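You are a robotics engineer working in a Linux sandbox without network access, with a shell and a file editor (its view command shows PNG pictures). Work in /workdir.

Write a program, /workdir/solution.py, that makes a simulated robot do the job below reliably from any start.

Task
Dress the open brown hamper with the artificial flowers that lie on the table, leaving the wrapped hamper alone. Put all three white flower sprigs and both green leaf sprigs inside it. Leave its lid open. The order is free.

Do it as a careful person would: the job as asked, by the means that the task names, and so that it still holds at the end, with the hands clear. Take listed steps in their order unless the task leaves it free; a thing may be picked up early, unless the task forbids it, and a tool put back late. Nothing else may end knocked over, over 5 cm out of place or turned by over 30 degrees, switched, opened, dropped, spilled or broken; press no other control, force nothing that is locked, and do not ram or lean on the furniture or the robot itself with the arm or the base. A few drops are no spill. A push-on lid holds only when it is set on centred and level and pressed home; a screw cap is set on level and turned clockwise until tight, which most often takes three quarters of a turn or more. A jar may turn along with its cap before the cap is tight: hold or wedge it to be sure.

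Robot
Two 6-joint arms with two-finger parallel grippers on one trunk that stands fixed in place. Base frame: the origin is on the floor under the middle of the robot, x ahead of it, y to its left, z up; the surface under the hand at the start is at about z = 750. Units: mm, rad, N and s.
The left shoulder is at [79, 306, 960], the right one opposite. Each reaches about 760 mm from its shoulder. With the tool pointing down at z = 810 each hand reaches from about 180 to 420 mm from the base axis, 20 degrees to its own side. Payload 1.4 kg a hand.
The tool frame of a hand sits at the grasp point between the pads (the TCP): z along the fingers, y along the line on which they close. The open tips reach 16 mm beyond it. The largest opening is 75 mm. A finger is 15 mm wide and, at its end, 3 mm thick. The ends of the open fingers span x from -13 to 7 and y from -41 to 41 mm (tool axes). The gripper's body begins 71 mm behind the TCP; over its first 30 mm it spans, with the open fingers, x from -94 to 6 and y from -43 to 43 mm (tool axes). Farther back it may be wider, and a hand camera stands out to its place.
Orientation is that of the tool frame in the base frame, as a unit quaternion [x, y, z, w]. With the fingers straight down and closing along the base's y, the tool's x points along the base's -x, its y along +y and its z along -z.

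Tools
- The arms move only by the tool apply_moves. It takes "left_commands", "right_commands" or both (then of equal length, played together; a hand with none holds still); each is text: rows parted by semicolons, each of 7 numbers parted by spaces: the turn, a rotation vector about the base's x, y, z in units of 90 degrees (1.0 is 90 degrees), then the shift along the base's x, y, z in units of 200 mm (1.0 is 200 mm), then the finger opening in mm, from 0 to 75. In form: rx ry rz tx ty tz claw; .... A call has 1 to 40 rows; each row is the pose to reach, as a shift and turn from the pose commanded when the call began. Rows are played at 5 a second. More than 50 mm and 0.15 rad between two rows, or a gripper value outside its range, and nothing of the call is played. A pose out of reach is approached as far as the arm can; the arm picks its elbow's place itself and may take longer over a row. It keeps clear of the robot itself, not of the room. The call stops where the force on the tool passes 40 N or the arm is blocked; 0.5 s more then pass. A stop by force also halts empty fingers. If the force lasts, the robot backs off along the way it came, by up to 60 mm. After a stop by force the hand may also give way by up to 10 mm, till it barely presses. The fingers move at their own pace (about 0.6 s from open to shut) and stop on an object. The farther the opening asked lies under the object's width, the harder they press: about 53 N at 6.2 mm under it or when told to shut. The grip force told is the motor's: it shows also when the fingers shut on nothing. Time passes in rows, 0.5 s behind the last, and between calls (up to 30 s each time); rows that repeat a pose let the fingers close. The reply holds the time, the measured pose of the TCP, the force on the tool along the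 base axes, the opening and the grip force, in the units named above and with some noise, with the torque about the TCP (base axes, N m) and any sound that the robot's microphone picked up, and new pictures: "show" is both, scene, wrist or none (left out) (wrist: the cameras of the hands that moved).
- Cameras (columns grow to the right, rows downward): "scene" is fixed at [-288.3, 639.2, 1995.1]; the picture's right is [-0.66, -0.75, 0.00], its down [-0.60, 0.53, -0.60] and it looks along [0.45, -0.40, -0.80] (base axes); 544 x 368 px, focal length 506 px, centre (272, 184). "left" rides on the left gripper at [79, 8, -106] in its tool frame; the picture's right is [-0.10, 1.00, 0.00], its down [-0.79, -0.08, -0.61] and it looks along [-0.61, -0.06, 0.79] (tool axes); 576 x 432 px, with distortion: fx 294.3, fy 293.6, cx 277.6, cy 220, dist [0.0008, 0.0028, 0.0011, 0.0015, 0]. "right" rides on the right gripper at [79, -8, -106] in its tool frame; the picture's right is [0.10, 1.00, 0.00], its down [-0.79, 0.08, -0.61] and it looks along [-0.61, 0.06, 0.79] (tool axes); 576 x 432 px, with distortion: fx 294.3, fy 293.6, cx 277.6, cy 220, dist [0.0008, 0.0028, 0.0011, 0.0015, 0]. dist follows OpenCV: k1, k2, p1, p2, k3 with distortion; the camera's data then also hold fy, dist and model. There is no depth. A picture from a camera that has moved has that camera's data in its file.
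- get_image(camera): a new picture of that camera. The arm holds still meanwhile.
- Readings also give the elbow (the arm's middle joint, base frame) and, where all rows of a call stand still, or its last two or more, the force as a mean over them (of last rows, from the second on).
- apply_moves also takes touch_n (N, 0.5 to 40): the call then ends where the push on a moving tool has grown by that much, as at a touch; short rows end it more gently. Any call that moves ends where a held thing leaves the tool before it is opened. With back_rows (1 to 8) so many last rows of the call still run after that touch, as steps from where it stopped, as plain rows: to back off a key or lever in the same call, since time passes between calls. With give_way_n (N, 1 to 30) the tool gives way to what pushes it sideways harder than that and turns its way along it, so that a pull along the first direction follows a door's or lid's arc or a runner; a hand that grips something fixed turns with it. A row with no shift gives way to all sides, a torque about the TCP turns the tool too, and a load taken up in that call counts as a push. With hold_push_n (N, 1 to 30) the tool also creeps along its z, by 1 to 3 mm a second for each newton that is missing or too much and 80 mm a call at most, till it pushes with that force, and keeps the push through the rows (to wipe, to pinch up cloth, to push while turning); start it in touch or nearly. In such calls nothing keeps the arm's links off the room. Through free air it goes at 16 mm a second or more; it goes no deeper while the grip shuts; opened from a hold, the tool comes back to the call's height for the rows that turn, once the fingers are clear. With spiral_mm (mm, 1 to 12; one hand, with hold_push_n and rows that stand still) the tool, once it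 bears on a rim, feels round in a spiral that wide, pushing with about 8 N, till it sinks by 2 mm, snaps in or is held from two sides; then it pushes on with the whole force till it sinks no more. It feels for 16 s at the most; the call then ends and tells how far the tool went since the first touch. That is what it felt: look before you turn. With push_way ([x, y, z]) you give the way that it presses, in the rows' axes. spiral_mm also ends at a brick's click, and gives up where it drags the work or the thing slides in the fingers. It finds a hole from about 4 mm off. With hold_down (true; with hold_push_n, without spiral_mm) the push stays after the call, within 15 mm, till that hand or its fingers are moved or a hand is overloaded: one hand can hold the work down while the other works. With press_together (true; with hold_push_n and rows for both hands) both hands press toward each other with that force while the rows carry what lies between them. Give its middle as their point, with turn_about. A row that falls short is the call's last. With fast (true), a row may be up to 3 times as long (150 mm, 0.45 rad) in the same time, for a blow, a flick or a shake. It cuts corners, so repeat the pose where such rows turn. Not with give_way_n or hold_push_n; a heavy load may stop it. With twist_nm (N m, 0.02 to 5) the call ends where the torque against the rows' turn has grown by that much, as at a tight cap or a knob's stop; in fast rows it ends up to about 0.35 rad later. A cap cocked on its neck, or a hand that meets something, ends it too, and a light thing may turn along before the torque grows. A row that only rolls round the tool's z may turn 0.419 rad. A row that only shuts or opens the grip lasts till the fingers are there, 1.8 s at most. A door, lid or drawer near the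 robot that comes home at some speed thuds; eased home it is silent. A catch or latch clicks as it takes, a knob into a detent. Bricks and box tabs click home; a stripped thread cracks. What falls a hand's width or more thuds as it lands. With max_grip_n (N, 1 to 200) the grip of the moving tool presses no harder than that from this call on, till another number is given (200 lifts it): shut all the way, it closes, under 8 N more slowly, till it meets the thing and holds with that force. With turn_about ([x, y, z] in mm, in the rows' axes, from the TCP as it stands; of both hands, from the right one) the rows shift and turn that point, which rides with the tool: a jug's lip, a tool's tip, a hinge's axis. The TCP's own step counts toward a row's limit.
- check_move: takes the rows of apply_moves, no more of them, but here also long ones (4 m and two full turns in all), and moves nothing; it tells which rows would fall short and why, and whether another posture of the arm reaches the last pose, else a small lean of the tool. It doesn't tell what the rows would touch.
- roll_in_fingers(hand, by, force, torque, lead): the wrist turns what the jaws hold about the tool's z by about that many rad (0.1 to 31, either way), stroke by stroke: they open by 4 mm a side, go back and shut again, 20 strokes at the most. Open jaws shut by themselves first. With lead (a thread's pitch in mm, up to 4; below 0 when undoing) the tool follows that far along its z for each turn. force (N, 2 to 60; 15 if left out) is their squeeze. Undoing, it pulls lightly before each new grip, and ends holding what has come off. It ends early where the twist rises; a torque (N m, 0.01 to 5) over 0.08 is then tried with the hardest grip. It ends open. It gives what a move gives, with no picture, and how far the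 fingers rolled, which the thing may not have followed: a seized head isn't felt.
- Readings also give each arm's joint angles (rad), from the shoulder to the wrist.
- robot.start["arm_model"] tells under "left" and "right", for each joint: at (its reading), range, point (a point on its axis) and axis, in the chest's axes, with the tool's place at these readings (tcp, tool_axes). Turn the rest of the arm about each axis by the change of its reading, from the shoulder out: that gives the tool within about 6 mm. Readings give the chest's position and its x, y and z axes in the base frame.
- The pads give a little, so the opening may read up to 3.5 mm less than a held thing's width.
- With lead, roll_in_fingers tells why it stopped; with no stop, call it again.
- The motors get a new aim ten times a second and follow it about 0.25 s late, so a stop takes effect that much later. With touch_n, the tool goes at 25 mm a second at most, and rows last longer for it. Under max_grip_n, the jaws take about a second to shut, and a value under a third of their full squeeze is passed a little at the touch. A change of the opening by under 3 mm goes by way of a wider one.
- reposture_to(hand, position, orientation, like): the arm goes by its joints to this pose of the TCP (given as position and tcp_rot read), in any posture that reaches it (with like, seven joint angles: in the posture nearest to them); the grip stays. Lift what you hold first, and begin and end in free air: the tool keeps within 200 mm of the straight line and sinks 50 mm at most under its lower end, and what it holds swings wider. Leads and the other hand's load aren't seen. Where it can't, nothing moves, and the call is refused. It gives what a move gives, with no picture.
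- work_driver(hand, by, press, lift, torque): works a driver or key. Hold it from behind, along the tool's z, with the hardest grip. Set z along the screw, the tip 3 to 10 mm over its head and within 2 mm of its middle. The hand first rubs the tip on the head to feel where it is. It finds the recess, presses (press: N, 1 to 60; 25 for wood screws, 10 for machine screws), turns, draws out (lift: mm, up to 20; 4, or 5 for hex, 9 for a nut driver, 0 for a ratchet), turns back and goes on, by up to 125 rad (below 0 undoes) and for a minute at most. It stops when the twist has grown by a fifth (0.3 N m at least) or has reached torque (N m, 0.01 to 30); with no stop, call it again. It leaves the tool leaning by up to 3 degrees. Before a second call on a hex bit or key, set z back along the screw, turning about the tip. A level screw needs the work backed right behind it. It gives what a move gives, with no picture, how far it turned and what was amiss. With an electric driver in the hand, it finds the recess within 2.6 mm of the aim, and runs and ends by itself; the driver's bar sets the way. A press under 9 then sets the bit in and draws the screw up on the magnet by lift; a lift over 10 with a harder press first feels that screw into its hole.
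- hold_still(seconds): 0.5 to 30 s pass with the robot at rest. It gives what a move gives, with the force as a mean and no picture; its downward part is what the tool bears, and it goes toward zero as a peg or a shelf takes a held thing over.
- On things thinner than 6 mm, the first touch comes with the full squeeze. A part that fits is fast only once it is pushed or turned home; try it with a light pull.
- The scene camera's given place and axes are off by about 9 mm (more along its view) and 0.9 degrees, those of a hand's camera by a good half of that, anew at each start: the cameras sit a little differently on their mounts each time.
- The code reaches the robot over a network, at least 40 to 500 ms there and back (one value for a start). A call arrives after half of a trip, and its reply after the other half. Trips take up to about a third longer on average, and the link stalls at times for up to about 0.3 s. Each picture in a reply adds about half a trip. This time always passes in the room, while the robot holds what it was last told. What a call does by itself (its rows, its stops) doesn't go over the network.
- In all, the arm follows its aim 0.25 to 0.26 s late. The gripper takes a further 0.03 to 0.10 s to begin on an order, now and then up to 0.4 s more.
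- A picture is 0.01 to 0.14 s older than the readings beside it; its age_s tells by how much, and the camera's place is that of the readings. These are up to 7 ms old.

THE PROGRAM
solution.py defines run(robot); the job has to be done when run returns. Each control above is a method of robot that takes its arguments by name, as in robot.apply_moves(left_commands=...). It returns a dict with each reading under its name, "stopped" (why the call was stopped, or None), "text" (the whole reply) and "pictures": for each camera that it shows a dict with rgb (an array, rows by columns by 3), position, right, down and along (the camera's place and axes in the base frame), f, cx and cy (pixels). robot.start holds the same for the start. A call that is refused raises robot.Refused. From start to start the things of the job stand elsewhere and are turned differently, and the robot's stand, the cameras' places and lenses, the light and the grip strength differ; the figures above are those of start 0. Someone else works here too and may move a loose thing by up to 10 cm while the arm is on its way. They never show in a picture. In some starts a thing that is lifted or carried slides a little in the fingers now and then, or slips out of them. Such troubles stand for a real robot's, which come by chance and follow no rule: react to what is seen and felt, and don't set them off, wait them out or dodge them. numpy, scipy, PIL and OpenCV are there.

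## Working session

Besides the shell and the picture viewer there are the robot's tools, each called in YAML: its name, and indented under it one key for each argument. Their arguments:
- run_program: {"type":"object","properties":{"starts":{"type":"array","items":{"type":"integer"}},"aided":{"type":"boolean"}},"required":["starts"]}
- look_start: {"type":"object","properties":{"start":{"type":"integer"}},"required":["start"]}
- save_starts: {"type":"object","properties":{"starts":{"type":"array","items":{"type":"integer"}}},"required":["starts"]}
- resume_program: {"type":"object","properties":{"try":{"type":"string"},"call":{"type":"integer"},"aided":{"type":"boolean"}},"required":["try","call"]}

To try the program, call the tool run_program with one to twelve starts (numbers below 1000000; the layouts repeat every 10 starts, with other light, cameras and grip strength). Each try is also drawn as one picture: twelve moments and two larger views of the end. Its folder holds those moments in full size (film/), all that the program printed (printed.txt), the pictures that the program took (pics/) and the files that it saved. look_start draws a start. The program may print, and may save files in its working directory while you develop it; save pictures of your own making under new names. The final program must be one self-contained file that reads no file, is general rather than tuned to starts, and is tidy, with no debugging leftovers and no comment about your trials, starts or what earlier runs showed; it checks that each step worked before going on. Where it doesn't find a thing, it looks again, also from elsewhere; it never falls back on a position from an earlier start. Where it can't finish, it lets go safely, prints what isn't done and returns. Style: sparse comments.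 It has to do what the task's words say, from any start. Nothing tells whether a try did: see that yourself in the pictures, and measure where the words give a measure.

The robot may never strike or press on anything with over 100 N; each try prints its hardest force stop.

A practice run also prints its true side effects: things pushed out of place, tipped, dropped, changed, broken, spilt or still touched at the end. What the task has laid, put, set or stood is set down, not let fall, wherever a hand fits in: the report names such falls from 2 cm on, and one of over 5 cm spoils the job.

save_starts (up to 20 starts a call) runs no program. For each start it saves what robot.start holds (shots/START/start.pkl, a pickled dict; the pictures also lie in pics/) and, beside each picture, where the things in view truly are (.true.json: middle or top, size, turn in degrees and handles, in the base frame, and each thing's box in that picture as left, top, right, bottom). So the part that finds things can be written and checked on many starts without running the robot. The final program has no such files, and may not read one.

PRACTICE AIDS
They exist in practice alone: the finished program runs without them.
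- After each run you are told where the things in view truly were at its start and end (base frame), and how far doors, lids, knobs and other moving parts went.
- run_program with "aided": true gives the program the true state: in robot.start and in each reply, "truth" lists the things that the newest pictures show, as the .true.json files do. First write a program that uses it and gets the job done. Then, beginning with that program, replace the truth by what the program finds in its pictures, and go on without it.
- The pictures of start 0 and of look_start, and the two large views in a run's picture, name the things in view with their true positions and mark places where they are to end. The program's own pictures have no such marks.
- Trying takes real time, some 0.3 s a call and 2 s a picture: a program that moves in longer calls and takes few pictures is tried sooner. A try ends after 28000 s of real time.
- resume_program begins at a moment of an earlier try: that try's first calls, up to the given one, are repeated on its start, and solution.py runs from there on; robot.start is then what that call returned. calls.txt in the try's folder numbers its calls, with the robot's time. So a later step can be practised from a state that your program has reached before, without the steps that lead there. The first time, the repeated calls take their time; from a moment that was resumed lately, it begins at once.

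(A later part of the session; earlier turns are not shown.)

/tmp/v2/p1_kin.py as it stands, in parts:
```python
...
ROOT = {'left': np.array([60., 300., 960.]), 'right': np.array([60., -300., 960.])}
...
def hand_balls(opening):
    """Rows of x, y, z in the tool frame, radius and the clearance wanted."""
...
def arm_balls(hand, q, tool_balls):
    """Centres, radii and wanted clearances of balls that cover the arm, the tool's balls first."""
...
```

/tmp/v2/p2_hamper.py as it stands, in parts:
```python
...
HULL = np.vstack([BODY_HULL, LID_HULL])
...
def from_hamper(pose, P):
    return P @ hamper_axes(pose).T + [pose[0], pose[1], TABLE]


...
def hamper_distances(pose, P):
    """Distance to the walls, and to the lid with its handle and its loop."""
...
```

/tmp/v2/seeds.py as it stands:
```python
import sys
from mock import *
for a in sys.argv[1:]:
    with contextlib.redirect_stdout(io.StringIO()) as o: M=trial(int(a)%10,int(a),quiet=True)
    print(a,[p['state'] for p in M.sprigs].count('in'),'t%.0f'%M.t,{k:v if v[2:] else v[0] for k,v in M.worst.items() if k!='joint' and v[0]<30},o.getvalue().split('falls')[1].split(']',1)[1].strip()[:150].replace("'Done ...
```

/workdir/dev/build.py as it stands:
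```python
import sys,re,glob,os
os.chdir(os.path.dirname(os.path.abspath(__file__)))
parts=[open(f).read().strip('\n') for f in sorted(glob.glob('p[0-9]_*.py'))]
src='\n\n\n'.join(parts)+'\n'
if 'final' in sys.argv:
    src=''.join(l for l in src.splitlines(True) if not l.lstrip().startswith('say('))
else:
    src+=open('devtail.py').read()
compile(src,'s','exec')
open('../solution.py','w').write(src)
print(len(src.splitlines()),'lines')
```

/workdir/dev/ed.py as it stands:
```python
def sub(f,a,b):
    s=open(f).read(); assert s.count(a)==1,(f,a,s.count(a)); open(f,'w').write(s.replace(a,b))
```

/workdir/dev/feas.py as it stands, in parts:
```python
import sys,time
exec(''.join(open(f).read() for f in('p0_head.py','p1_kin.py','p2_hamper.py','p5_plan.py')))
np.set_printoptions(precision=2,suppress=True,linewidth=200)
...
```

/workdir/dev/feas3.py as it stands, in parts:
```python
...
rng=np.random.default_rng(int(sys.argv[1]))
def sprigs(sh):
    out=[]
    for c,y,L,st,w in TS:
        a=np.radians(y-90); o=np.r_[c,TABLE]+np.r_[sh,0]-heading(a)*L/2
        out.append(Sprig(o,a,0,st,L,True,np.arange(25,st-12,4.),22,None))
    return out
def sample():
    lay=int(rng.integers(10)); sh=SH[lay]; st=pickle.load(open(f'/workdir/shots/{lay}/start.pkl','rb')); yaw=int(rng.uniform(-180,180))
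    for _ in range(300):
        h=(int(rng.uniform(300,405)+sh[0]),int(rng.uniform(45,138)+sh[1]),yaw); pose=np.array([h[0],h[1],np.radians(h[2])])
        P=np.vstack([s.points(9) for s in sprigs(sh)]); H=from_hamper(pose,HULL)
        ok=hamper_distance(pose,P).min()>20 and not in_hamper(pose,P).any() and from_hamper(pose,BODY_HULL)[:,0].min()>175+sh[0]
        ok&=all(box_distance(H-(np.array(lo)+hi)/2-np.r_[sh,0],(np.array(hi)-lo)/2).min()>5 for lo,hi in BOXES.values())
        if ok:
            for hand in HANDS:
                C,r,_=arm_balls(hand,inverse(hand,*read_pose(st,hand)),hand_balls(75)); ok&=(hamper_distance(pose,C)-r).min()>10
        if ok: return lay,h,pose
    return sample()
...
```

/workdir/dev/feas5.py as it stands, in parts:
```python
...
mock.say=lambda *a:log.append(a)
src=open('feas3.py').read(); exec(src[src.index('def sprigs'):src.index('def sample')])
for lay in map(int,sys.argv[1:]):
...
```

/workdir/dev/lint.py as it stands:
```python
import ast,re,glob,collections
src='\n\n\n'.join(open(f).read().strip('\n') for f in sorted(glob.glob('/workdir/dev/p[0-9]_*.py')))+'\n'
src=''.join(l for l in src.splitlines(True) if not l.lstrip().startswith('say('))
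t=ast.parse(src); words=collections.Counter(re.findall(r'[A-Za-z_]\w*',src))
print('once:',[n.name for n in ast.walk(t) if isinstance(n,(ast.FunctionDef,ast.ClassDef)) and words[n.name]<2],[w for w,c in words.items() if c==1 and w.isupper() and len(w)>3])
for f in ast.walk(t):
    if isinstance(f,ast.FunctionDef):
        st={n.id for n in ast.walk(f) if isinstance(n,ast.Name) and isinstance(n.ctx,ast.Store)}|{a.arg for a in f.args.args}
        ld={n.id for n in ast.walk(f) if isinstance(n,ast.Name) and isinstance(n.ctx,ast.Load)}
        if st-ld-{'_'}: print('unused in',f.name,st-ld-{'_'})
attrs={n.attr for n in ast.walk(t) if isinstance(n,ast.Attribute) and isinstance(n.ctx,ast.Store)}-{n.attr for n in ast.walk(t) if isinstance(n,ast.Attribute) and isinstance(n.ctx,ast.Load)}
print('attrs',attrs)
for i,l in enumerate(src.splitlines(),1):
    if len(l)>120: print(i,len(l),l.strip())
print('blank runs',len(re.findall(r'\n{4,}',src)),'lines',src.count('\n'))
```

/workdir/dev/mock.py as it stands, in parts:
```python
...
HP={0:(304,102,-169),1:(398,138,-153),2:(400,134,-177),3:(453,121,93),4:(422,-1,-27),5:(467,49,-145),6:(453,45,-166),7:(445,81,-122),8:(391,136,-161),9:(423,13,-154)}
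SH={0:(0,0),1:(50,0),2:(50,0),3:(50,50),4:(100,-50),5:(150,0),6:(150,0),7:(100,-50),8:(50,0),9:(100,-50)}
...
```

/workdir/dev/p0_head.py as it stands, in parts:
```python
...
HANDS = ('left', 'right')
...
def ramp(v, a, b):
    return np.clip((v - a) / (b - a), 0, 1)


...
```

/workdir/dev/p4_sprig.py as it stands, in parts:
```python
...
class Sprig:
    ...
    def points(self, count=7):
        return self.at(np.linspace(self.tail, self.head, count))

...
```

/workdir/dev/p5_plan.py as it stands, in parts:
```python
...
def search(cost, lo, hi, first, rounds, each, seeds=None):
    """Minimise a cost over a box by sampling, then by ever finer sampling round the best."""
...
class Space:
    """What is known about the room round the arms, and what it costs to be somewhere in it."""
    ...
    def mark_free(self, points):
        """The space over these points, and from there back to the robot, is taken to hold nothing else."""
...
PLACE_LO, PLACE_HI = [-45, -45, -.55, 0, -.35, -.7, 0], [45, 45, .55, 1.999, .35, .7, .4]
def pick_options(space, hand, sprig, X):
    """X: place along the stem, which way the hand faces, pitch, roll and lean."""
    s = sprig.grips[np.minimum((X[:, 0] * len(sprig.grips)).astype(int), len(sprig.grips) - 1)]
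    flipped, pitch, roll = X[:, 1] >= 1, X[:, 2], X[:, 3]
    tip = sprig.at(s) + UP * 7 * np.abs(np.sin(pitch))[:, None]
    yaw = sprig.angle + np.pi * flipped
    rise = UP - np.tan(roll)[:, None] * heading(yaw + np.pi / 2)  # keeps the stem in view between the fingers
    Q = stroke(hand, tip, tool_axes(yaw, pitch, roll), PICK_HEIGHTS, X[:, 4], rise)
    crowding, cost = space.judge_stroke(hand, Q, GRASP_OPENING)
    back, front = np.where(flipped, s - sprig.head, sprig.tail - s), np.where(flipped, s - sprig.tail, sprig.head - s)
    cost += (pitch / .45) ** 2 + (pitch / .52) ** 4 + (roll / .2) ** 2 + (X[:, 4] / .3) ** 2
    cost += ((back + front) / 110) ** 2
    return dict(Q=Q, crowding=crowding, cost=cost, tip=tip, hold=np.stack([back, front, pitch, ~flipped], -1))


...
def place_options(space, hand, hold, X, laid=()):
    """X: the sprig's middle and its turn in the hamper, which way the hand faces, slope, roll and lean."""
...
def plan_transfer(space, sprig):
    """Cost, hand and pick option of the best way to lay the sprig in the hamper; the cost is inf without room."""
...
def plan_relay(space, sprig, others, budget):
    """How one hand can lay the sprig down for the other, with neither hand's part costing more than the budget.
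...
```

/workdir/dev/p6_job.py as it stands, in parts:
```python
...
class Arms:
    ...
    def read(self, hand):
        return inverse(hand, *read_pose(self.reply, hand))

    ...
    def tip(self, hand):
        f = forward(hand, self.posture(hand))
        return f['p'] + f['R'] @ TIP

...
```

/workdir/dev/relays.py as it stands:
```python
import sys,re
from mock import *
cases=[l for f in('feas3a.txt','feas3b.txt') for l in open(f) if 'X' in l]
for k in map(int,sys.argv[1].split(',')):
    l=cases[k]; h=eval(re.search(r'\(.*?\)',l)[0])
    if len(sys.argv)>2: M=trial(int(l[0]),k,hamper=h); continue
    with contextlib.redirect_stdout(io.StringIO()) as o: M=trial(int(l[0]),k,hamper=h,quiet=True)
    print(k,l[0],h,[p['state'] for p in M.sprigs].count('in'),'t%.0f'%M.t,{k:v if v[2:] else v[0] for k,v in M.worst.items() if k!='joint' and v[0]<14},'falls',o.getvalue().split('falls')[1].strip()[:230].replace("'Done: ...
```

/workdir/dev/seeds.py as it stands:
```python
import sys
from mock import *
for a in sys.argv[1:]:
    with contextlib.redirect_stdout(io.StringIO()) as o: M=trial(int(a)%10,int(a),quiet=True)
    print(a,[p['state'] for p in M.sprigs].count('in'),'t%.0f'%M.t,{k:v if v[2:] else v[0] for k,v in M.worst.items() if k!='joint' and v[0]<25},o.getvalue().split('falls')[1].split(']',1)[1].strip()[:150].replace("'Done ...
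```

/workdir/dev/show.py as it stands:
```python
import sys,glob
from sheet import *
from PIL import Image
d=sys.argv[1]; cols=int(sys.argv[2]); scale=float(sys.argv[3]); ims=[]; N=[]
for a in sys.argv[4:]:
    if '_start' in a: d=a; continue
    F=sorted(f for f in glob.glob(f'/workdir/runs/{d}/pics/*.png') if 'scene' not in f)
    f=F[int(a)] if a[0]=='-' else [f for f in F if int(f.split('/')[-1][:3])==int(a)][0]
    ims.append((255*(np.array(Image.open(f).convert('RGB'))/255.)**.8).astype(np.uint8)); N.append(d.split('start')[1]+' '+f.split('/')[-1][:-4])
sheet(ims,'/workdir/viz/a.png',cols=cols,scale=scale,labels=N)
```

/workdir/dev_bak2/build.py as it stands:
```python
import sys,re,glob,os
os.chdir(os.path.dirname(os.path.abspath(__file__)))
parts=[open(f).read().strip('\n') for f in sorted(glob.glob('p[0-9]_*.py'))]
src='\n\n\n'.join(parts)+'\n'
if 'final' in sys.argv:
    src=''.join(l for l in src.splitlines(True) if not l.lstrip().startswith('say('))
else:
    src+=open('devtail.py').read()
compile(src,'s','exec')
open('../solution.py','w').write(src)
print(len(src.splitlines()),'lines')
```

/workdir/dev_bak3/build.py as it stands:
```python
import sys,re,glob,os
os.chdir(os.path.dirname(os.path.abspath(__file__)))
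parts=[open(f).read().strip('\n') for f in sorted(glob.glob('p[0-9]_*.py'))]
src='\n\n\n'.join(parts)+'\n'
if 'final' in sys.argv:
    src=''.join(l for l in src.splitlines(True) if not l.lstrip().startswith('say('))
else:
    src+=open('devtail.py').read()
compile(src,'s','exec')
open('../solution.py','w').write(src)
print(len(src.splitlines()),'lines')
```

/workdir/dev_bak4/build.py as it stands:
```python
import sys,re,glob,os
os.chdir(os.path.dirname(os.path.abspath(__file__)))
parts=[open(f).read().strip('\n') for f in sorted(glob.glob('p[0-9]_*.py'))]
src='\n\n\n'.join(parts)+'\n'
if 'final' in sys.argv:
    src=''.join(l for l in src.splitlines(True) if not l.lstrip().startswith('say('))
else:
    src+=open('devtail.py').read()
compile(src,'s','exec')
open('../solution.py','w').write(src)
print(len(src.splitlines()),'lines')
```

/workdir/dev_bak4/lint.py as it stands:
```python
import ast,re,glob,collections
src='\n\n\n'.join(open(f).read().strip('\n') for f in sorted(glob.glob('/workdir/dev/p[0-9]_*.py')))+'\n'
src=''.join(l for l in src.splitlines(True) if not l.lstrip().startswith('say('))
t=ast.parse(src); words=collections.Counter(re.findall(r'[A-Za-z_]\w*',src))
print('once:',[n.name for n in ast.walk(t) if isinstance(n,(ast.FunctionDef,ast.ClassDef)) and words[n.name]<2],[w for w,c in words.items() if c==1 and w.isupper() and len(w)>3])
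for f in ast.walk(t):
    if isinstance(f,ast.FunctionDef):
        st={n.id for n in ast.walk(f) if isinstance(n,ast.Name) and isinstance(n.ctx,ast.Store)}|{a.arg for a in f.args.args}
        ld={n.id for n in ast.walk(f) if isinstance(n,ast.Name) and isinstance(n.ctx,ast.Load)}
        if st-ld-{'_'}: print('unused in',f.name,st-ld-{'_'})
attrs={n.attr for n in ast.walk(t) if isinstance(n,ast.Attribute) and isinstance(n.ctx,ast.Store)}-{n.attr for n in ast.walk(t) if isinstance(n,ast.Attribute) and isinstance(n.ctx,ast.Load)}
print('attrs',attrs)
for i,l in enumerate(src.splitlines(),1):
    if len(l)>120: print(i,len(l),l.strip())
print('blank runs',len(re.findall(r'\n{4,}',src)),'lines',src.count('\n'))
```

run_program:
  starts: [60103,60217,60324,60431,60546]

```text
start 60103: the program ran to its end; ended at 339 s after 88 calls; force stops 0; side effects: none; picture: runs/039_start60103/film.png
truly, at the start (base frame, mm): white flower sprig middle [428.0, 450.0, 757.0], turned 48.0 degrees; brown hamper middle [453.0, 121.0, 812.0], turned 93.0 degrees; white flower sprig middle [450.0, 402.0, 755.0], turned -90.0 degrees; white flower sprig middle [390.0, -202.0, 757.0], turned -3.0 degrees; leaf sprig middle [406.0, -100.0, 755.0], turned -90.0 degrees; leaf sprig middle [469.0, -239.0, 756.0], turned 4.0 degrees; tea tin lid middle [545.0, -420.0, 857.0], turned -90.0 degrees; tea tin middle [545.0, -420.0, 806.0], turned -90.0 degrees; lid middle [545.0, -505.0, 849.0], turned -90.0 degrees; orange marmalade jar middle [545.0, -505.0, 801.0], turned -90.0 degrees; brown hamper lid middle [460.0, -13.0, 971.0], turned to 110.0 degrees (shut 0.0, open 110.0); glue stick middle [650.0, 440.0, 1009.0], turned -90.0 degrees; prayer mat case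 middle [655.0, -111.0, 954.0], turned 21.0 degrees; lid middle [545.0, -590.0, 842.0], turned -90.0 degrees; honey jar middle [545.0, -590.0, 798.0], turned -90.0 degrees; florist foam block middle [731.0, -191.0, 839.0], turned -81.0 degrees
truly, at the end (base frame, mm): white flower sprig middle [456.0, 86.0, 765.0], turned 94.0 degrees; brown hamper middle [453.0, 121.0, 812.0], turned 93.0 degrees; white flower sprig middle [487.0, 152.0, 772.0], turned -83.0 degrees; white flower sprig middle [487.0, 106.0, 764.0], turned -111.0 degrees; leaf sprig middle [498.0, 138.0, 766.0], turned 136.0 degrees; leaf sprig middle [467.0, 124.0, 763.0], turned -111.0 degrees; tea tin lid middle [545.0, -420.0, 857.0], turned -90.0 degrees; lid middle [545.0, -505.0, 849.0], turned -90.0 degrees; lid middle [545.0, -590.0, 842.0], turned -90.0 degrees; tea tin middle [545.0, -420.0, 806.0], turned -90.0 degrees; orange marmalade jar middle [545.0, -505.0, 801.0], turned -90.0 degrees; honey jar middle [545.0, -590.0, 798.0], turned -90.0 degrees
truly, parts that move: brown hamper lid turns from 0 (shut) to 110 (open) degrees: 110 at the start, 106.9 to 110 on the way, 110 at the end; packed hamper lid turns from 0 (shut) to 110 (open) degrees: 109.5 at the start, 109.5 to 109.5 on the way, 109.5 at the end; spray bottle trigger turns from 0 (shut) to 20 (open) degrees: -0 at the start, -0 to -0 on the way, -0 at the end
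Done: the sprigs are in the hamper

start 60217: the program ran to its end; ended at 357 s after 94 calls; force stops 0; side effects: none; picture: runs/039_start60217/film.png
truly, at the start (base frame, mm): white flower sprig middle [478.0, 350.0, 757.0], turned 48.0 degrees; brown hamper middle [445.0, 81.0, 812.0], turned -122.0 degrees; white flower sprig middle [500.0, 302.0, 755.0], turned -90.0 degrees; white flower sprig middle [440.0, -302.0, 757.0], turned -3.0 degrees; leaf sprig middle [456.0, -200.0, 755.0], turned -90.0 degrees; leaf sprig middle [519.0, -339.0, 756.0], turned 4.0 degrees; brown hamper lid middle [516.0, 194.0, 971.0], turned to 110.0 degrees (shut 0.0, open 110.0); sponge middle [620.0, 510.0, 766.0]; tea tin lid middle [595.0, -520.0, 857.0], turned -90.0 degrees; lemon tart box middle [703.0, -304.0, 887.0], turned 5.0 degrees; tea tin middle [595.0, -520.0, 806.0], turned -90.0 degrees; large brocade gift tub middle [704.0, -358.0, 900.0], turned 7.0 degrees; prayer mat case middle [705.0, -211.0, 954.0], turned 21.0 degrees; tape dispenser middle [695.0, 275.0, 895.0], turned -90.0 degrees; lid middle [595.0, -605.0, 849.0], turned -90.0 degrees; orange marmalade jar middle [595.0, -605.0, 801.0], turned -90.0 degrees
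truly, at the end (base frame, mm): white flower sprig middle [399.0, 73.0, 764.0], turned 67.0 degrees; brown hamper middle [445.0, 81.0, 812.0], turned -122.0 degrees; white flower sprig middle [444.0, 30.0, 764.0], turned -126.0 degrees; white flower sprig middle [448.0, 77.0, 764.0], turned -122.0 degrees; leaf sprig middle [480.0, 89.0, 762.0], turned -111.0 degrees; leaf sprig middle [488.0, 134.0, 763.0], turned -114.0 degrees; tea tin lid middle [595.0, -520.0, 857.0], turned -90.0 degrees; brown hamper lid middle [516.0, 194.0, 971.0], turned to 110.0 degrees (shut 0.0, open 110.0); tea tin middle [595.0, -520.0, 806.0], turned -90.0 degrees; lid middle [595.0, -605.0, 849.0], turned -90.0 degrees
truly, parts that move: brown hamper lid turns from 0 (shut) to 110 (open) degrees: 110 at the start, 110 to 110 on the way, 110 at the end; packed hamper lid turns from 0 (shut) to 110 (open) degrees: 109.5 at the start, 109.5 to 109.5 on the way, 109.5 at the end
Done: the sprigs are in the hamper

start 60324: the program ran to its end; ended at 317 s after 86 calls; force stops 0; side effects: none; picture: runs/039_start60324/film.png
truly, at the start (base frame, mm): white flower sprig middle [478.0, 350.0, 757.0], turned 48.0 degrees; brown hamper middle [422.0, -1.0, 812.0], turned -27.0 degrees; white flower sprig middle [500.0, 302.0, 755.0], turned -90.0 degrees; white flower sprig middle [440.0, -302.0, 757.0], turned -3.0 degrees; leaf sprig middle [456.0, -200.0, 755.0], turned -90.0 degrees; leaf sprig middle [519.0, -339.0, 756.0], turned 4.0 degrees; brown hamper lid middle [303.0, 60.0, 971.0], turned to 110.0 degrees (shut 0.0, open 110.0); tea tin lid middle [595.0, -520.0, 857.0], turned -90.0 degrees; tape dispenser middle [695.0, 275.0, 895.0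], turned -90.0 degrees; tea tin middle [595.0, -520.0, 806.0], turned -90.0 degrees; lemon tart box middle [703.0, -304.0, 887.0], turned 5.0 degrees; large brocade gift tub middle [704.0, -358.0, 900.0], turned 7.0 degrees; prayer mat case middle [705.0, -211.0, 954.0], turned 21.0 degrees; glue stick middle [700.0, 340.0, 1009.0], turned -90.0 degrees; sponge middle [620.0, 510.0, 766.0]; lid middle [595.0, -605.0, 849.0], turned -90.0 degrees
truly, at the end (base frame, mm): white flower sprig middle [450.0, -7.0, 772.0], turned 146.0 degrees; brown hamper middle [422.0, -1.0, 812.0], turned -27.0 degrees; white flower sprig middle [422.0, 31.0, 766.0], turned 166.0 degrees; white flower sprig middle [452.0, -6.0, 764.0], turned 164.0 degrees; leaf sprig middle [422.0, 21.0, 762.0], turned -9.0 degrees; leaf sprig middle [394.0, 36.0, 765.0], turned -34.0 degrees; brown hamper lid middle [303.0, 60.0, 971.0], turned to 110.0 degrees (shut 0.0, open 110.0)
truly, parts that move: brown hamper lid turns from 0 (shut) to 110 (open) degrees: 110 at the start, 110 to 110 on the way, 110 at the end; packed hamper lid turns from 0 (shut) to 110 (open) degrees: 109.5 at the start, 109.5 to 109.5 on the way, 109.5 at the end
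Done: the sprigs are in the hamper

start 60431: the program ran to its end; ended at 322 s after 86 calls; force stops 0; side effects: none; picture: runs/039_start60431/film.png
truly, at the start (base frame, mm): white flower sprig middle [428.0, 400.0, 757.0], turned 48.0 degrees; brown hamper middle [398.0, 138.0, 812.0], turned -153.0 degrees; white flower sprig middle [450.0, 352.0, 755.0], turned -90.0 degrees; white flower sprig middle [390.0, -252.0, 757.0], turned -3.0 degrees; leaf sprig middle [406.0, -150.0, 755.0], turned -90.0 degrees; leaf sprig middle [469.0, -289.0, 756.0], turned 4.0 degrees; tea tin lid middle [545.0, -470.0, 857.0], turned -90.0 degrees; tea tin middle [545.0, -470.0, 806.0], turned -90.0 degrees; sponge middle [570.0, 560.0, 766.0]; prayer mat case middle [655.0, -161.0, 954.0], turned 21.0 degrees; lid middle [545.0, -555.0, 849.0], turned -90.0 degrees; orange marmalade jar middle [545.0, -555.0, 801.0], turned -90.0 degrees; small brocade gift tub middle [734.0, -316.0, 908.0], turned 8.0 degrees; shrink film middle [726.0, -211.0, 903.0]; florist foam block middle [731.0, -241.0, 839.0], turned -81.0 degrees; packed hamper middle [721.0, -260.0, 841.0], turned -81.0 degrees
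truly, at the end (base frame, mm): white flower sprig middle [393.0, 121.0, 771.0], turned 42.0 degrees; brown hamper middle [398.0, 138.0, 812.0], turned -153.0 degrees; white flower sprig middle [394.0, 114.0, 762.0], turned -150.0 degrees; white flower sprig middle [422.0, 145.0, 764.0], turned -157.0 degrees; leaf sprig middle [405.0, 161.0, 762.0], turned 72.0 degrees; tea tin lid middle [545.0, -470.0, 857.0], turned -90.0 degrees; lid middle [545.0, -555.0, 849.0], turned -90.0 degrees; tea tin middle [545.0, -470.0, 806.0], turned -90.0 degrees; orange marmalade jar middle [545.0, -555.0, 801.0], turned -90.0 degrees; lid middle [545.0, -640.0, 842.0], turned -90.0 degrees; brown hamper lid middle [518.0, 198.0, 971.0], turned to 110.0 degrees (shut 0.0, open 110.0)
truly, parts that move: brown hamper lid turns from 0 (shut) to 110 (open) degrees: 110 at the start, 110 to 110 on the way, 110 at the end; packed hamper lid turns from 0 (shut) to 110 (open) degrees: 109.5 at the start, 109.5 to 109.5 on the way, 109.5 at the end
Done: the sprigs are in the hamper

start 60546: the program ran to its end; ended at 289 s after 82 calls; force stops 0; side effects: none; picture: runs/039_start60546/film.png
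truly, at the start (base frame, mm): white flower sprig middle [528.0, 400.0, 757.0], turned 48.0 degrees; brown hamper middle [453.0, 45.0, 812.0], turned -166.0 degrees; white flower sprig middle [550.0, 352.0, 755.0], turned -90.0 degrees; white flower sprig middle [490.0, -252.0, 757.0], turned -3.0 degrees; leaf sprig middle [506.0, -150.0, 755.0], turned -90.0 degrees; leaf sprig middle [569.0, -289.0, 756.0], turned 4.0 degrees; tea tin lid middle [645.0, -470.0, 857.0], turned -90.0 degrees; tea tin middle [645.0, -470.0, 806.0], turned -90.0 degrees; large brocade gift tub middle [754.0, -308.0, 900.0], turned 7.0 degrees; lid middle [645.0, -555.0, 849.0], turned -90.0 degrees; lemon tart box middle [753.0, -254.0, 887.0], turned 5.0 degrees; sponge middle [670.0, 560.0, 766.0]; orange marmalade jar middle [645.0, -555.0, 801.0], turned -90.0 degrees; prayer mat case middle [755.0, -161.0, 954.0], turned 21.0 degrees; brown hamper lid middle [583.0, 78.0, 971.0], turned to 110.0 degrees (shut 0.0, open 110.0); honey jar middle [645.0, -640.0, 798.0], turned -90.0 degrees
truly, at the end (base frame, mm): white flower sprig middle [463.0, 42.0, 764.0], turned 22.0 degrees; brown hamper middle [453.0, 45.0, 812.0], turned -166.0 degrees; white flower sprig middle [435.0, 3.0, 774.0], turned -171.0 degrees; white flower sprig middle [495.0, 39.0, 764.0], turned 19.0 degrees; leaf sprig middle [440.0, 67.0, 764.0], turned -179.0 degrees; leaf sprig middle [411.0, 53.0, 763.0], turned 39.0 degrees
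truly, parts that move: brown hamper lid turns from 0 (shut) to 110 (open) degrees: 110 at the start, 110 to 110 on the way, 110 at the end; packed hamper lid turns from 0 (shut) to 110 (open) degrees: 109.5 at the start, 109.5 to 109.5 on the way, 109.5 at the end; spray bottle trigger turns from 0 (shut) to 20 (open) degrees: -0 at the start, -0 to -0 on the way, -0 at the end
Done: the sprigs are in the hamper
```

```bash
cd /workdir/dev; python3 show.py 039_start60431 1 1.3 -1; python3 build.py; ls ../runs/039_start60103/pics | grep png | grep -v scene | tr '\n' ' ' | sed 's/.png//g; s/_left/l/g; s/_right/r/g'
```

```text
1534 lines
000l 000r 004l 010r 011r 012r 013r 022r 028r 033r 034r 035r 044r 045r 051r 054r 061l 062l 070l 075l 076l 077l 078l 085l 090l 091l 092l 093l 100l 105l 
```

View /workdir/viz/a.png

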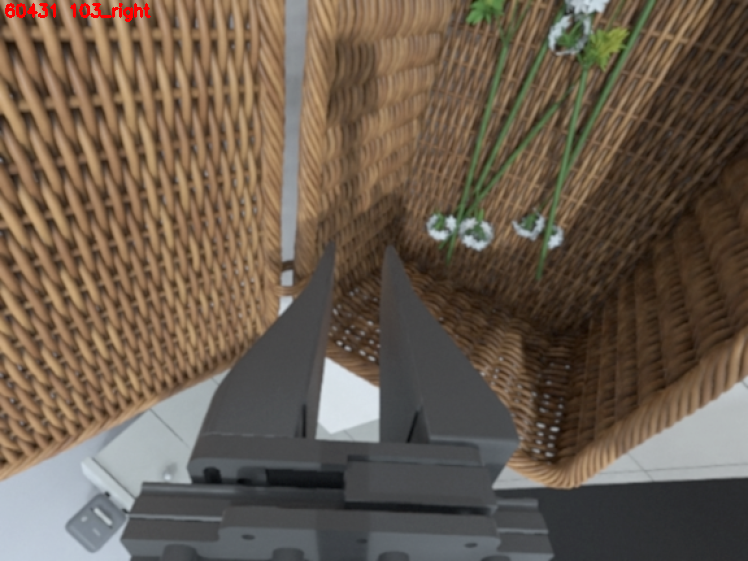

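run_program:
  starts: [60103]
  aided: true

```text
start 60103: the program ran to its end; ended at 335 s after 90 calls; force stops 0; side effects: none; picture: runs/040_start60103/film.png
truly, at the start (base frame, mm): white flower sprig middle [428.0, 450.0, 757.0], turned 48.0 degrees; brown hamper middle [453.0, 121.0, 812.0], turned 93.0 degrees; white flower sprig middle [450.0, 402.0, 755.0], turned -90.0 degrees; white flower sprig middle [390.0, -202.0, 757.0], turned -3.0 degrees; leaf sprig middle [406.0, -100.0, 755.0], turned -90.0 degrees; leaf sprig middle [469.0, -239.0, 756.0], turned 4.0 degrees; tea tin lid middle [545.0, -420.0, 857.0], turned -90.0 degrees; tea tin middle [545.0, -420.0, 806.0], turned -90.0 degrees; lid middle [545.0, -505.0, 849.0], turned -90.0 degrees; orange marmalade jar middle [545.0, -505.0, 801.0], turned -90.0 degrees; brown hamper lid middle [460.0, -13.0, 971.0], turned to 110.0 degrees (shut 0.0, open 110.0); glue stick middle [650.0, 440.0, 1009.0], turned -90.0 degrees; prayer mat case middle [655.0, -111.0, 954.0], turned 21.0 degrees; lid middle [545.0, -590.0, 842.0], turned -90.0 degrees; honey jar middle [545.0, -590.0, 798.0], turned -90.0 degrees; florist foam block middle [731.0, -191.0, 839.0], turned -81.0 degrees
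truly, at the end (base frame, mm): white flower sprig middle [448.0, 144.0, 779.0], turned 89.0 degrees; brown hamper middle [453.0, 121.0, 812.0], turned 93.0 degrees; white flower sprig middle [490.0, 134.0, 774.0], turned -73.0 degrees; white flower sprig middle [494.0, 129.0, 764.0], turned -110.0 degrees; leaf sprig middle [498.0, 157.0, 766.0], turned -76.0 degrees; leaf sprig middle [474.0, 123.0, 763.0], turned -104.0 degrees; tea tin lid middle [545.0, -420.0, 857.0], turned -90.0 degrees; lid middle [545.0, -505.0, 849.0], turned -90.0 degrees; lid middle [545.0, -590.0, 842.0], turned -90.0 degrees; tea tin middle [545.0, -420.0, 806.0], turned -90.0 degrees; orange marmalade jar middle [545.0, -505.0, 801.0], turned -90.0 degrees; honey jar middle [545.0, -590.0, 798.0], turned -90.0 degrees
truly, parts that move: brown hamper lid turns from 0 (shut) to 110 (open) degrees: 110 at the start, 108 to 110 on the way, 110 at the end; packed hamper lid turns from 0 (shut) to 110 (open) degrees: 109.5 at the start, 109.5 to 109.5 on the way, 109.5 at the end; spray bottle trigger turns from 0 (shut) to 20 (open) degrees: -0 at the start, -0 to -0 on the way, -0 at the end
Done: the sprigs are in the hamper
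```

```bash
cd /workdir/dev; export OMP_NUM_THREADS=1; cp final_v6.txt ../solution.py; LIM=32 python3 clear.py ../runs/040_start60103 | cut -c1-900; grep "hamper \[\|transfer\|place\|again\|low" ../runs/040_start60103/say.txt | sed 's/array//g; s/ share//; s/, / /g; s/  */ /g' | cut -c1-130 | awk '!/\[(6[5-9]|[7-9][0-9]) /' | head -46
```

```text
040_start60103 17r:27(row 19/22 b24 z1080) 19r:32(row 1/12 b24 z1074) 20r:25(row 6/7 b33 z1070) 21r:27(row 0/1 b33 z1072) 22r:27(row 0/3 b33 z1072) 23r:28(row 0/12 b33 z1077) 34r:28(row 16/19 b24 z1084) 35r:30(row 0/10 b24 z1069) 36r:23(row 6/7 b33 z1071) 37r:25(row 0/1 b33 z1081) 38r:25(row 0/3 b33 z1081) 39r:27(row 0/12 b33 z1086) 40r:29(row 0/28 b24 z1080) 46l:7(row 22/24 b5 z960) 47l:17(row 0/9 b8 z969) 48l:14(row 4/10 b31 z1043) 49l:19(row 0/1 b31 z1033) 50l:19(row 0/3 b31 z1033) 51l:12(row 8/10 b8 z960) 52l:22(row 0/23 b8 z973) 55l:19(row 10/11 b24 z899) 56l:16(row 1/7 b24 z883) 57l:31(row 0/1 b26 z959) 58l:31(row 0/3 b26 z959) 59l:17(row 3/13 b24 z891)
[3 t18] hamper [439.2 113.8 93. ] 0.95 [([ 0. 0.5 0.2 2.2 0.2 -1.8]) ([-0.1 0.1 0. -0.1 -0.7 0.5])]
[7 t36] hamper [443.6 119.7 93.4] 0.89 [([ 0.4 0.5 0.1 2. 0.6 -2. ]) ([-0.3 -0.6 -0.4 1.4 -0.8 0.4])]
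[8 t41] hamper [445. 119.2 93.3] 0.91 [([ 0.4 0.6 0.1 1.9 0.6 -2. ]) ([-0.1 -0.7 -0.5 1.2 -0.8 0.8])]
[8 t41] transfer right <[ 466. -247.] a275 L214 st155 r22 W> [ 59.8 0. -16.4 14.2 5.1] cost 6.5 False 1
[9 t52] hamper [444.9 119.2 93.5] 0.80 [([ 0.4 0.6 0.1 1.9 0.6 -2. ]) ([-0.1 -0.7 -0.5 1.2 -0.8 0.8])]
[9 t52] again (([3.9 4.3 0. ]) -1)
[10 t55] hamper [444.9 119.2 93.5] 0.00 [([ 0.4 0.6 0.1 1.9 0.6 -2. ]) ([-0.1 -0.7 -0.5 1.2 -0.8 0.8])]
[10 t55] again (([1.9 0.1 0. ]) 0)
[10 t55] low [-8.5 -0.3 29. ] offset -0.5
[14 t63] place [ 1.3 -6.6 -21.9 0.4 0.5 -12.6 6.1] cost 1.7 crowding 0.23
[17 t79] hamper [453.6 121.9 93.9] 0.95 [([ 0.6 0.7 0.1 1.3 1. -2.3]) ([ 0.6 0.4 -0.5 0.2 -1.3 1.7])]
[17 t79] place [ 0.6 -6.7 -22.8 0.4 0.9 -12.9 3.2] cost 1.7 crowding 0.22
[18 t82] hamper [455.6 122.3 93.7] 0.92 [([ 0.6 0.7 0.1 1.2 1. -2.3]) ([ 0.8 0.4 -0.5 0.1 -1.2 1.8])]
[18 t82] place [ -7.6 -8.6 -22.9 0.4 -1.9 -9.1 6.6] cost 1.6 crowding 0.18
[25 t107] hamper [455.4 122.4 93.7] 0.82 [([ 0.6 0.7 0.1 1.2 1. -2.3]) ([ 0.8 0.4 -0.5 0.1 -1.2 1.8])]
[25 t107] transfer right <[ 384. -194.] a269 L180 st137 r22 W> [ 65.9 0.1 -15.9 1.8 1.4] cost 2.3 False 0
[26 t113] hamper [455.2 122.3 93.7] 0.73 [([ 0.6 0.7 0.1 1.2 1. -2.3]) ([ 0.8 0.4 -0.5 0.1 -1.2 1.8])]
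[26 t113] again (([ 3.2 -0. 0. ]) 0)
[27 t116] hamper [455.2 122.3 93.7] 0.00 [([ 0.6 0.7 0.1 1.2 1. -2.3]) ([ 0.8 0.4 -0.5 0.1 -1.2 1.8])]
[27 t116] again (([ 1. -2. 0.]) 0)
[27 t116] low [-0.7 1.9 33.7] offset -0.5
[31 t123] place [-10.1 -19.9 -23.4 0.6 -1.5 -10.7 5.8] cost 1.8 crowding 0.20
[34 t138] hamper [456.8 122.8 93.6] 0.91 [([ 0.6 0.7 0.1 1.2 1.1 -2.3]) ([ 0.8 0.4 -0.5 -0.1 -1.2 1.9])]
[34 t138] place [-10.1 -19.8 -23.6 0.6 -1.4 -10.8 6.4] cost 1.8 crowding 0.21
[41 t162] hamper [457.1 123.4 93.3] 0.88 [([ 0.7 0.7 0.1 1.1 1.1 -2.3]) ([ 0.9 0.4 -0.5 -0.2 -1.4 1.9])]
[41 t162] transfer left <[401. -95.] a180 L167 st124 r22 W> [93.4 1. 32.8 12.8 2.6] cost 9.1 False 2
[46 t195] hamper [453.8 123.4 93.8] 0.88 [([ 1. 0.6 -0. 3. 1.6 -0.9]) ([ 1.1 0.4 -0.4 -0.1 -1.5 1.9])]
[46 t195] again (([ 4. -7.4 0. ]) 0)
[47 t198] hamper [453.2 123.8 93.8] 1.00 [([ 1. 0.7 -0. 3.2 1.6 -0.7]) ([ 1.2 0.4 -0.4 -0.1 -1.4 1.9])]
[47 t198] again (([0. 1.6 0. ]) -1)
[47 t198] low [ -0.3 -13.5 31.2] offset -4.5
[51 t206] place [ 28. -40.1 27.9 1.4 -5.9 5.3 14.7] cost 3.4 crowding 0.45
[53 t218] hamper [452.5 123. 94. ] 0.85 [([ 1. 1.8 -0.7 2.6 1.8 -0.6]) ([ 1.1 0.4 -0.4 -0.1 -1.5 1.9])]
[53 t218] place [ 29.2 -42.6 28.6 1.4 -3. 3.9 2.5] cost 2.7 crowding 0.55
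[54 t222] hamper [452.5 122.4 93.7] 0.93 [([ 1.1 1.8 -1.1 2.8 1.6 -0.6]) ([ 1. 0.4 -0.4 -0.1 -1.5 1.9])]
[54 t222] place [ 29.2 -42.5 28.7 1.4 -3. 3.8 0.4] cost 2.7 crowding 0.55
[60 t240] hamper [450.9 124.2 93.8] 0.94 [([ 1.1 1.8 -1.4 2.7 1. -0.4]) ([ 1.1 0.4 -0.4 -0. -1.5 2. ])]
[61 t244] hamper [451.1 124. 93.8] 0.78 [([ 1.1 1.8 -1.4 2.7 1. -0.4]) ([ 1.1 0.4 -0.4 -0. -1.5 2. ])]
[61 t244] transfer left <[419. 468.] a318 L183 st129 r22 W> [80.2 0.2 1.1 10.8 0.8] cost 1.7 False 0
[62 t251] hamper [449.6 126. 93.6] 0.82 [([ 1.1 1.7 -1.5 3.4 0.3 -0.8]) ([ 1.2 0.4 -0.4 0. -1.5 2. ])]
[62 t251] again (([-3.5 -6.7 0. ]) 0)
[63 t254] hamper [449.1 127. 93.5] 1.00 [([ 1.1 1.6 -1.5 3.6 0. -0.9]) ([ 1.3 0.4 -0.4 0. -1.5 2. ])]
[63 t254] again (([-1.8 1. 0. ]) 1)
[63 t254] low [-5.7 -9.5 30. ] offset -4.0
```

```bash
cd /workdir/dev; export OMP_NUM_THREADS=1
for r in 031_start40013 037_start51003 037_start54333; do ls ../runs/$r/pics | grep png | grep -v scene | sed 's/.png//g; s/.*_left/l/; s/.*_right/r/' | tr -d '\n'; echo; done
cat > opts3.py <<'E'
import sys
from mock import *
import mock
mock.say=lambda *a:None
src=open('feas3.py').read(); exec(src[src.index('def sprigs'):src.index('def sample')])
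def lidgap(S,hand,Q,op):
    C,r,_=arm_balls(hand,Q,hand_balls(op)); return (hamper_distances(S.hamper,C)[1]-r).min()
def tell(S,s,tag):
    c,hand,x=mock.plan_transfer(S,s); p=pick_options(S,hand,s,x[None])
    f=lambda X:mock.place_options(S,hand,np.tile(p['hold'],(len(X),1)),X); y,_=search(lambda X:f(X)['cost'],PLACE_LO,PLACE_HI,4000,16,200)
    print(tag,hand,'cost %.1f (pick %.1f) pitch %.0f lid gap pick %.0f place %.0f'%(c,p['cost'][0],x[2]*57,lidgap(S,hand,p['Q'][0],30),lidgap(S,hand,f(y[None])['Q'][0],18)),flush=True); return c
lay,k=int(sys.argv[1]),int(sys.argv[2]); h=HP[lay]; pose=np.array([h[0],h[1],np.radians(h[2])])
S=Space(dict(hamper=pose,left=np.zeros(6),right=np.zeros(6))); S.berth=dict.fromkeys(HANDS,0.); S.mark_free(from_hamper(pose,HULL)); sp=sprigs(SH[lay])
for s in sp: S.mark_free(s.points())
s=sp[k]; s.grips=np.arange(25,s.neck-4,4.); P=mock.place_options
for ban in HANDS:
    def po(space,hand,*a):
        o=P(space,hand,*a)
        if hand==ban: o['crowding']=o['crowding']+2; o['cost']=o['cost']+100
        return o
    mock.place_options=po; tell(S,s,'direct')
mock.place_options=P
for _ in range(2):
    r=plan_relay(S,s,[],99); p=pick_options(S,r[0],s,r[1][None]); print('relay',r[0],r[3],'first: cost %.1f gaps %.0f %.0f'%(p['cost'][0],lidgap(S,r[0],p['Q'][0],30),lidgap(S,r[0],r[2],30))); tell(S,r[3],'  then')
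E
python3 opts3.py 3 3
```

```text
lrlrrrrrrrrrrrlllllrrrrrlllll
lrlrrrrrrrrrrrrrrrrlllllllllll
lrlrrrrrrrrrrrrrrrrlllllllllll
direct right cost 9.4 (pick 5.3) pitch 14 lid gap pick 28 place 25
direct left cost 10.7 (pick 6.3) pitch 34 lid gap pick 23 place 64
relay left <[ 396. -104.] a183 L167 st128 r22 W> first: cost 6.2 gaps 20 23
  then left cost 4.6 (pick 3.0) pitch -9 lid gap pick 32 place 45
relay right <[ 396. -100.] a180 L167 st128 r22 W> first: cost 4.7 gaps 29 29
  then right cost 9.0 (pick 6.0) pitch -2 lid gap pick 29 place 20
```

```bash
cd /workdir/dev; export OMP_NUM_THREADS=1; python3 - <<'E'
from ed import sub
sub('p5_plan.py','''    cost += ((back + front) / 110) ** 2
''','''    cost += ((back + front) / 110) ** 2
    cost += 3 * ramp(tip[:, 1] * np.sign(ROOT[hand][1]), 0, -80)  # reaching across, an arm's offsets are less sure
''')
E
python3 opts3.py 3 3 | head -2; (python3 seeds.py 3 13 23; python3 relays.py 0,6,13,3,15) > /tmp/v7.txt 2>&1; cut -c1-260 /tmp/v7.txt
```

```text
direct right cost 9.4 (pick 5.3) pitch 14 lid gap pick 28 place 25
direct left cost 13.7 (pick 9.3) pitch 34 lid gap pick 23 place 64
Still running in the background as job /tmp/bash_jobs.1000/d9d986230431 (pid 13390).Traceback (most recent call last):
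  File "/workdir/dev/opts3.py", line 24, in <module>
    r=plan_relay(S,s,[],99); p=pick_options(S,r[0],s,r[1][None]); print('relay',r[0],r[3],'first: cost %.1f gaps %.0f %.0f'%(p['cost'][0],lidgap(S,r[0],p['Q'][0],30),lidgap(S,r[0],r[2],30))); tell(S,r[3],'  then')
                                                                                                                                                                                                ~~~~^^^^^^^^^^^^^^^^^
  File "/workdir/dev/opts3.py", line 11, in tell
    print(tag,hand,'cost %.1f (pick %.1f) pitch %.0f lid gap pick %.0f place %.0f'%(c,p['cost'][0],x[2]*57,lidgap(S,hand,p['Q'][0],30),lidgap(S,hand,f(y[None])['Q'][0],18)),flush=True); return c
    ~~~~~^^^^^^^^^^^^^^^^^^^^^^^^^^^^^^^^^^^^^^^^^^^^^^^^^^^^^^^^^^^^^^^^^^^^^^^^^^^^^^^^^^^^^^^^^^^^^^^^^^^^^^^^^^^^^^^^^^^^^^^^^^^^^^^^^^^^^^^^^^^^^^^^^^^^^^^^^^^^^^^^^^^^^^^^^^^^^^^
BrokenPipeError: [Errno 32] Broken pipe
Exception ignored on flushing sys.stdout:
BrokenPipeError: [Errno 32] Broken pipe
```

```bash
for i in $(seq 56); do [ -f /tmp/bash_jobs.1000/d9d986230431/rc ] && break; sleep 10; done; cut -c1-260 /tmp/v7.txt
```

```text
3 5 t288 {'wall': 10, 'lid': (18, 50, 'r33', 'place', '[ 284  -23 1092]')} []
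13 5 t305 {'self': 22, 'wall': 11, 'lid': (19, 16, 'r8', 'place/hover/travel', '[ 464 -113  956]')} []
23 5 t297 {'self': 13, 'wall': 12, 'lid': (13, 28, 'r28', 'pick', '[ 519 -126  954]'), 'wrapped': (1, 30, 'r26', 'pick', '[ 530 -122  904]')} []
0 3 (439, 150, 50) 5 t382 {'wall': 8, 'lid': (7, 84, 'l29', 'pick', '[ 191  105 1114]')} falls [8, 9, 3, 1, 7, 6] ['the left camera could not make out the hamper', ]
6 1 (421, 121, 48) 5 t402 {'wall': 8, 'lid': (11, 30, 'l29', 'pick', '[ 175  101 1120]')} falls [1, 7, 1, 3, 5, 11, 4, 12] ['no hand has room to move the sprig', ]
13 5 (491, 103, 53) 5 t457 {'wall': 13, 'lid': (9, 32, 'l24', 'pick', '[306  -7 927]')} falls [2, 6, 4, 11, 2, 9, 4, 6] ['no hand has room to move the sprig', ]
3 6 (530, 50, 22) 5 t559 {'wall': 6, 'lid': (7, 78, 'l24', 'pick', '[325 -20 925]')} falls [6, 14, 5, 0, 4, 6, 3, 5, 13, 6, 15] ['no hand has room to move the sprig', 'no hand has room to move the sprig', 'no hand has room to move the sprig', 'Done: the sprigs
15 5 (548, 51, 68) 5 t470 {'wall': 5} falls [13, 28, 9, 16, 1, 7, 6, 20] ['no hand has room to move the sprig', 'no hand has room to move the sprig', 'no hand has room to move the sprig', ]
```

```bash
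cd /workdir/dev; export OMP_NUM_THREADS=1; python3 build.py final; python3 lint.py; awk 'length>120' ../solution.py | wc -l; cp ../solution.py final_v7.txt; diff final_v6.txt final_v7.txt
```

```text
1490 lines
once: ['__getitem__'] ['MORPH_ELLIPSE', 'INTER_AREA', 'WARP_INVERSE_MAP']
attrs set()
blank runs 0 lines 1490
0
815a816
>     cost += 3 * ramp(tip[:, 1] * np.sign(ROOT[hand][1]), 0, -80)  # reaching across, an arm's offsets are less sure
```

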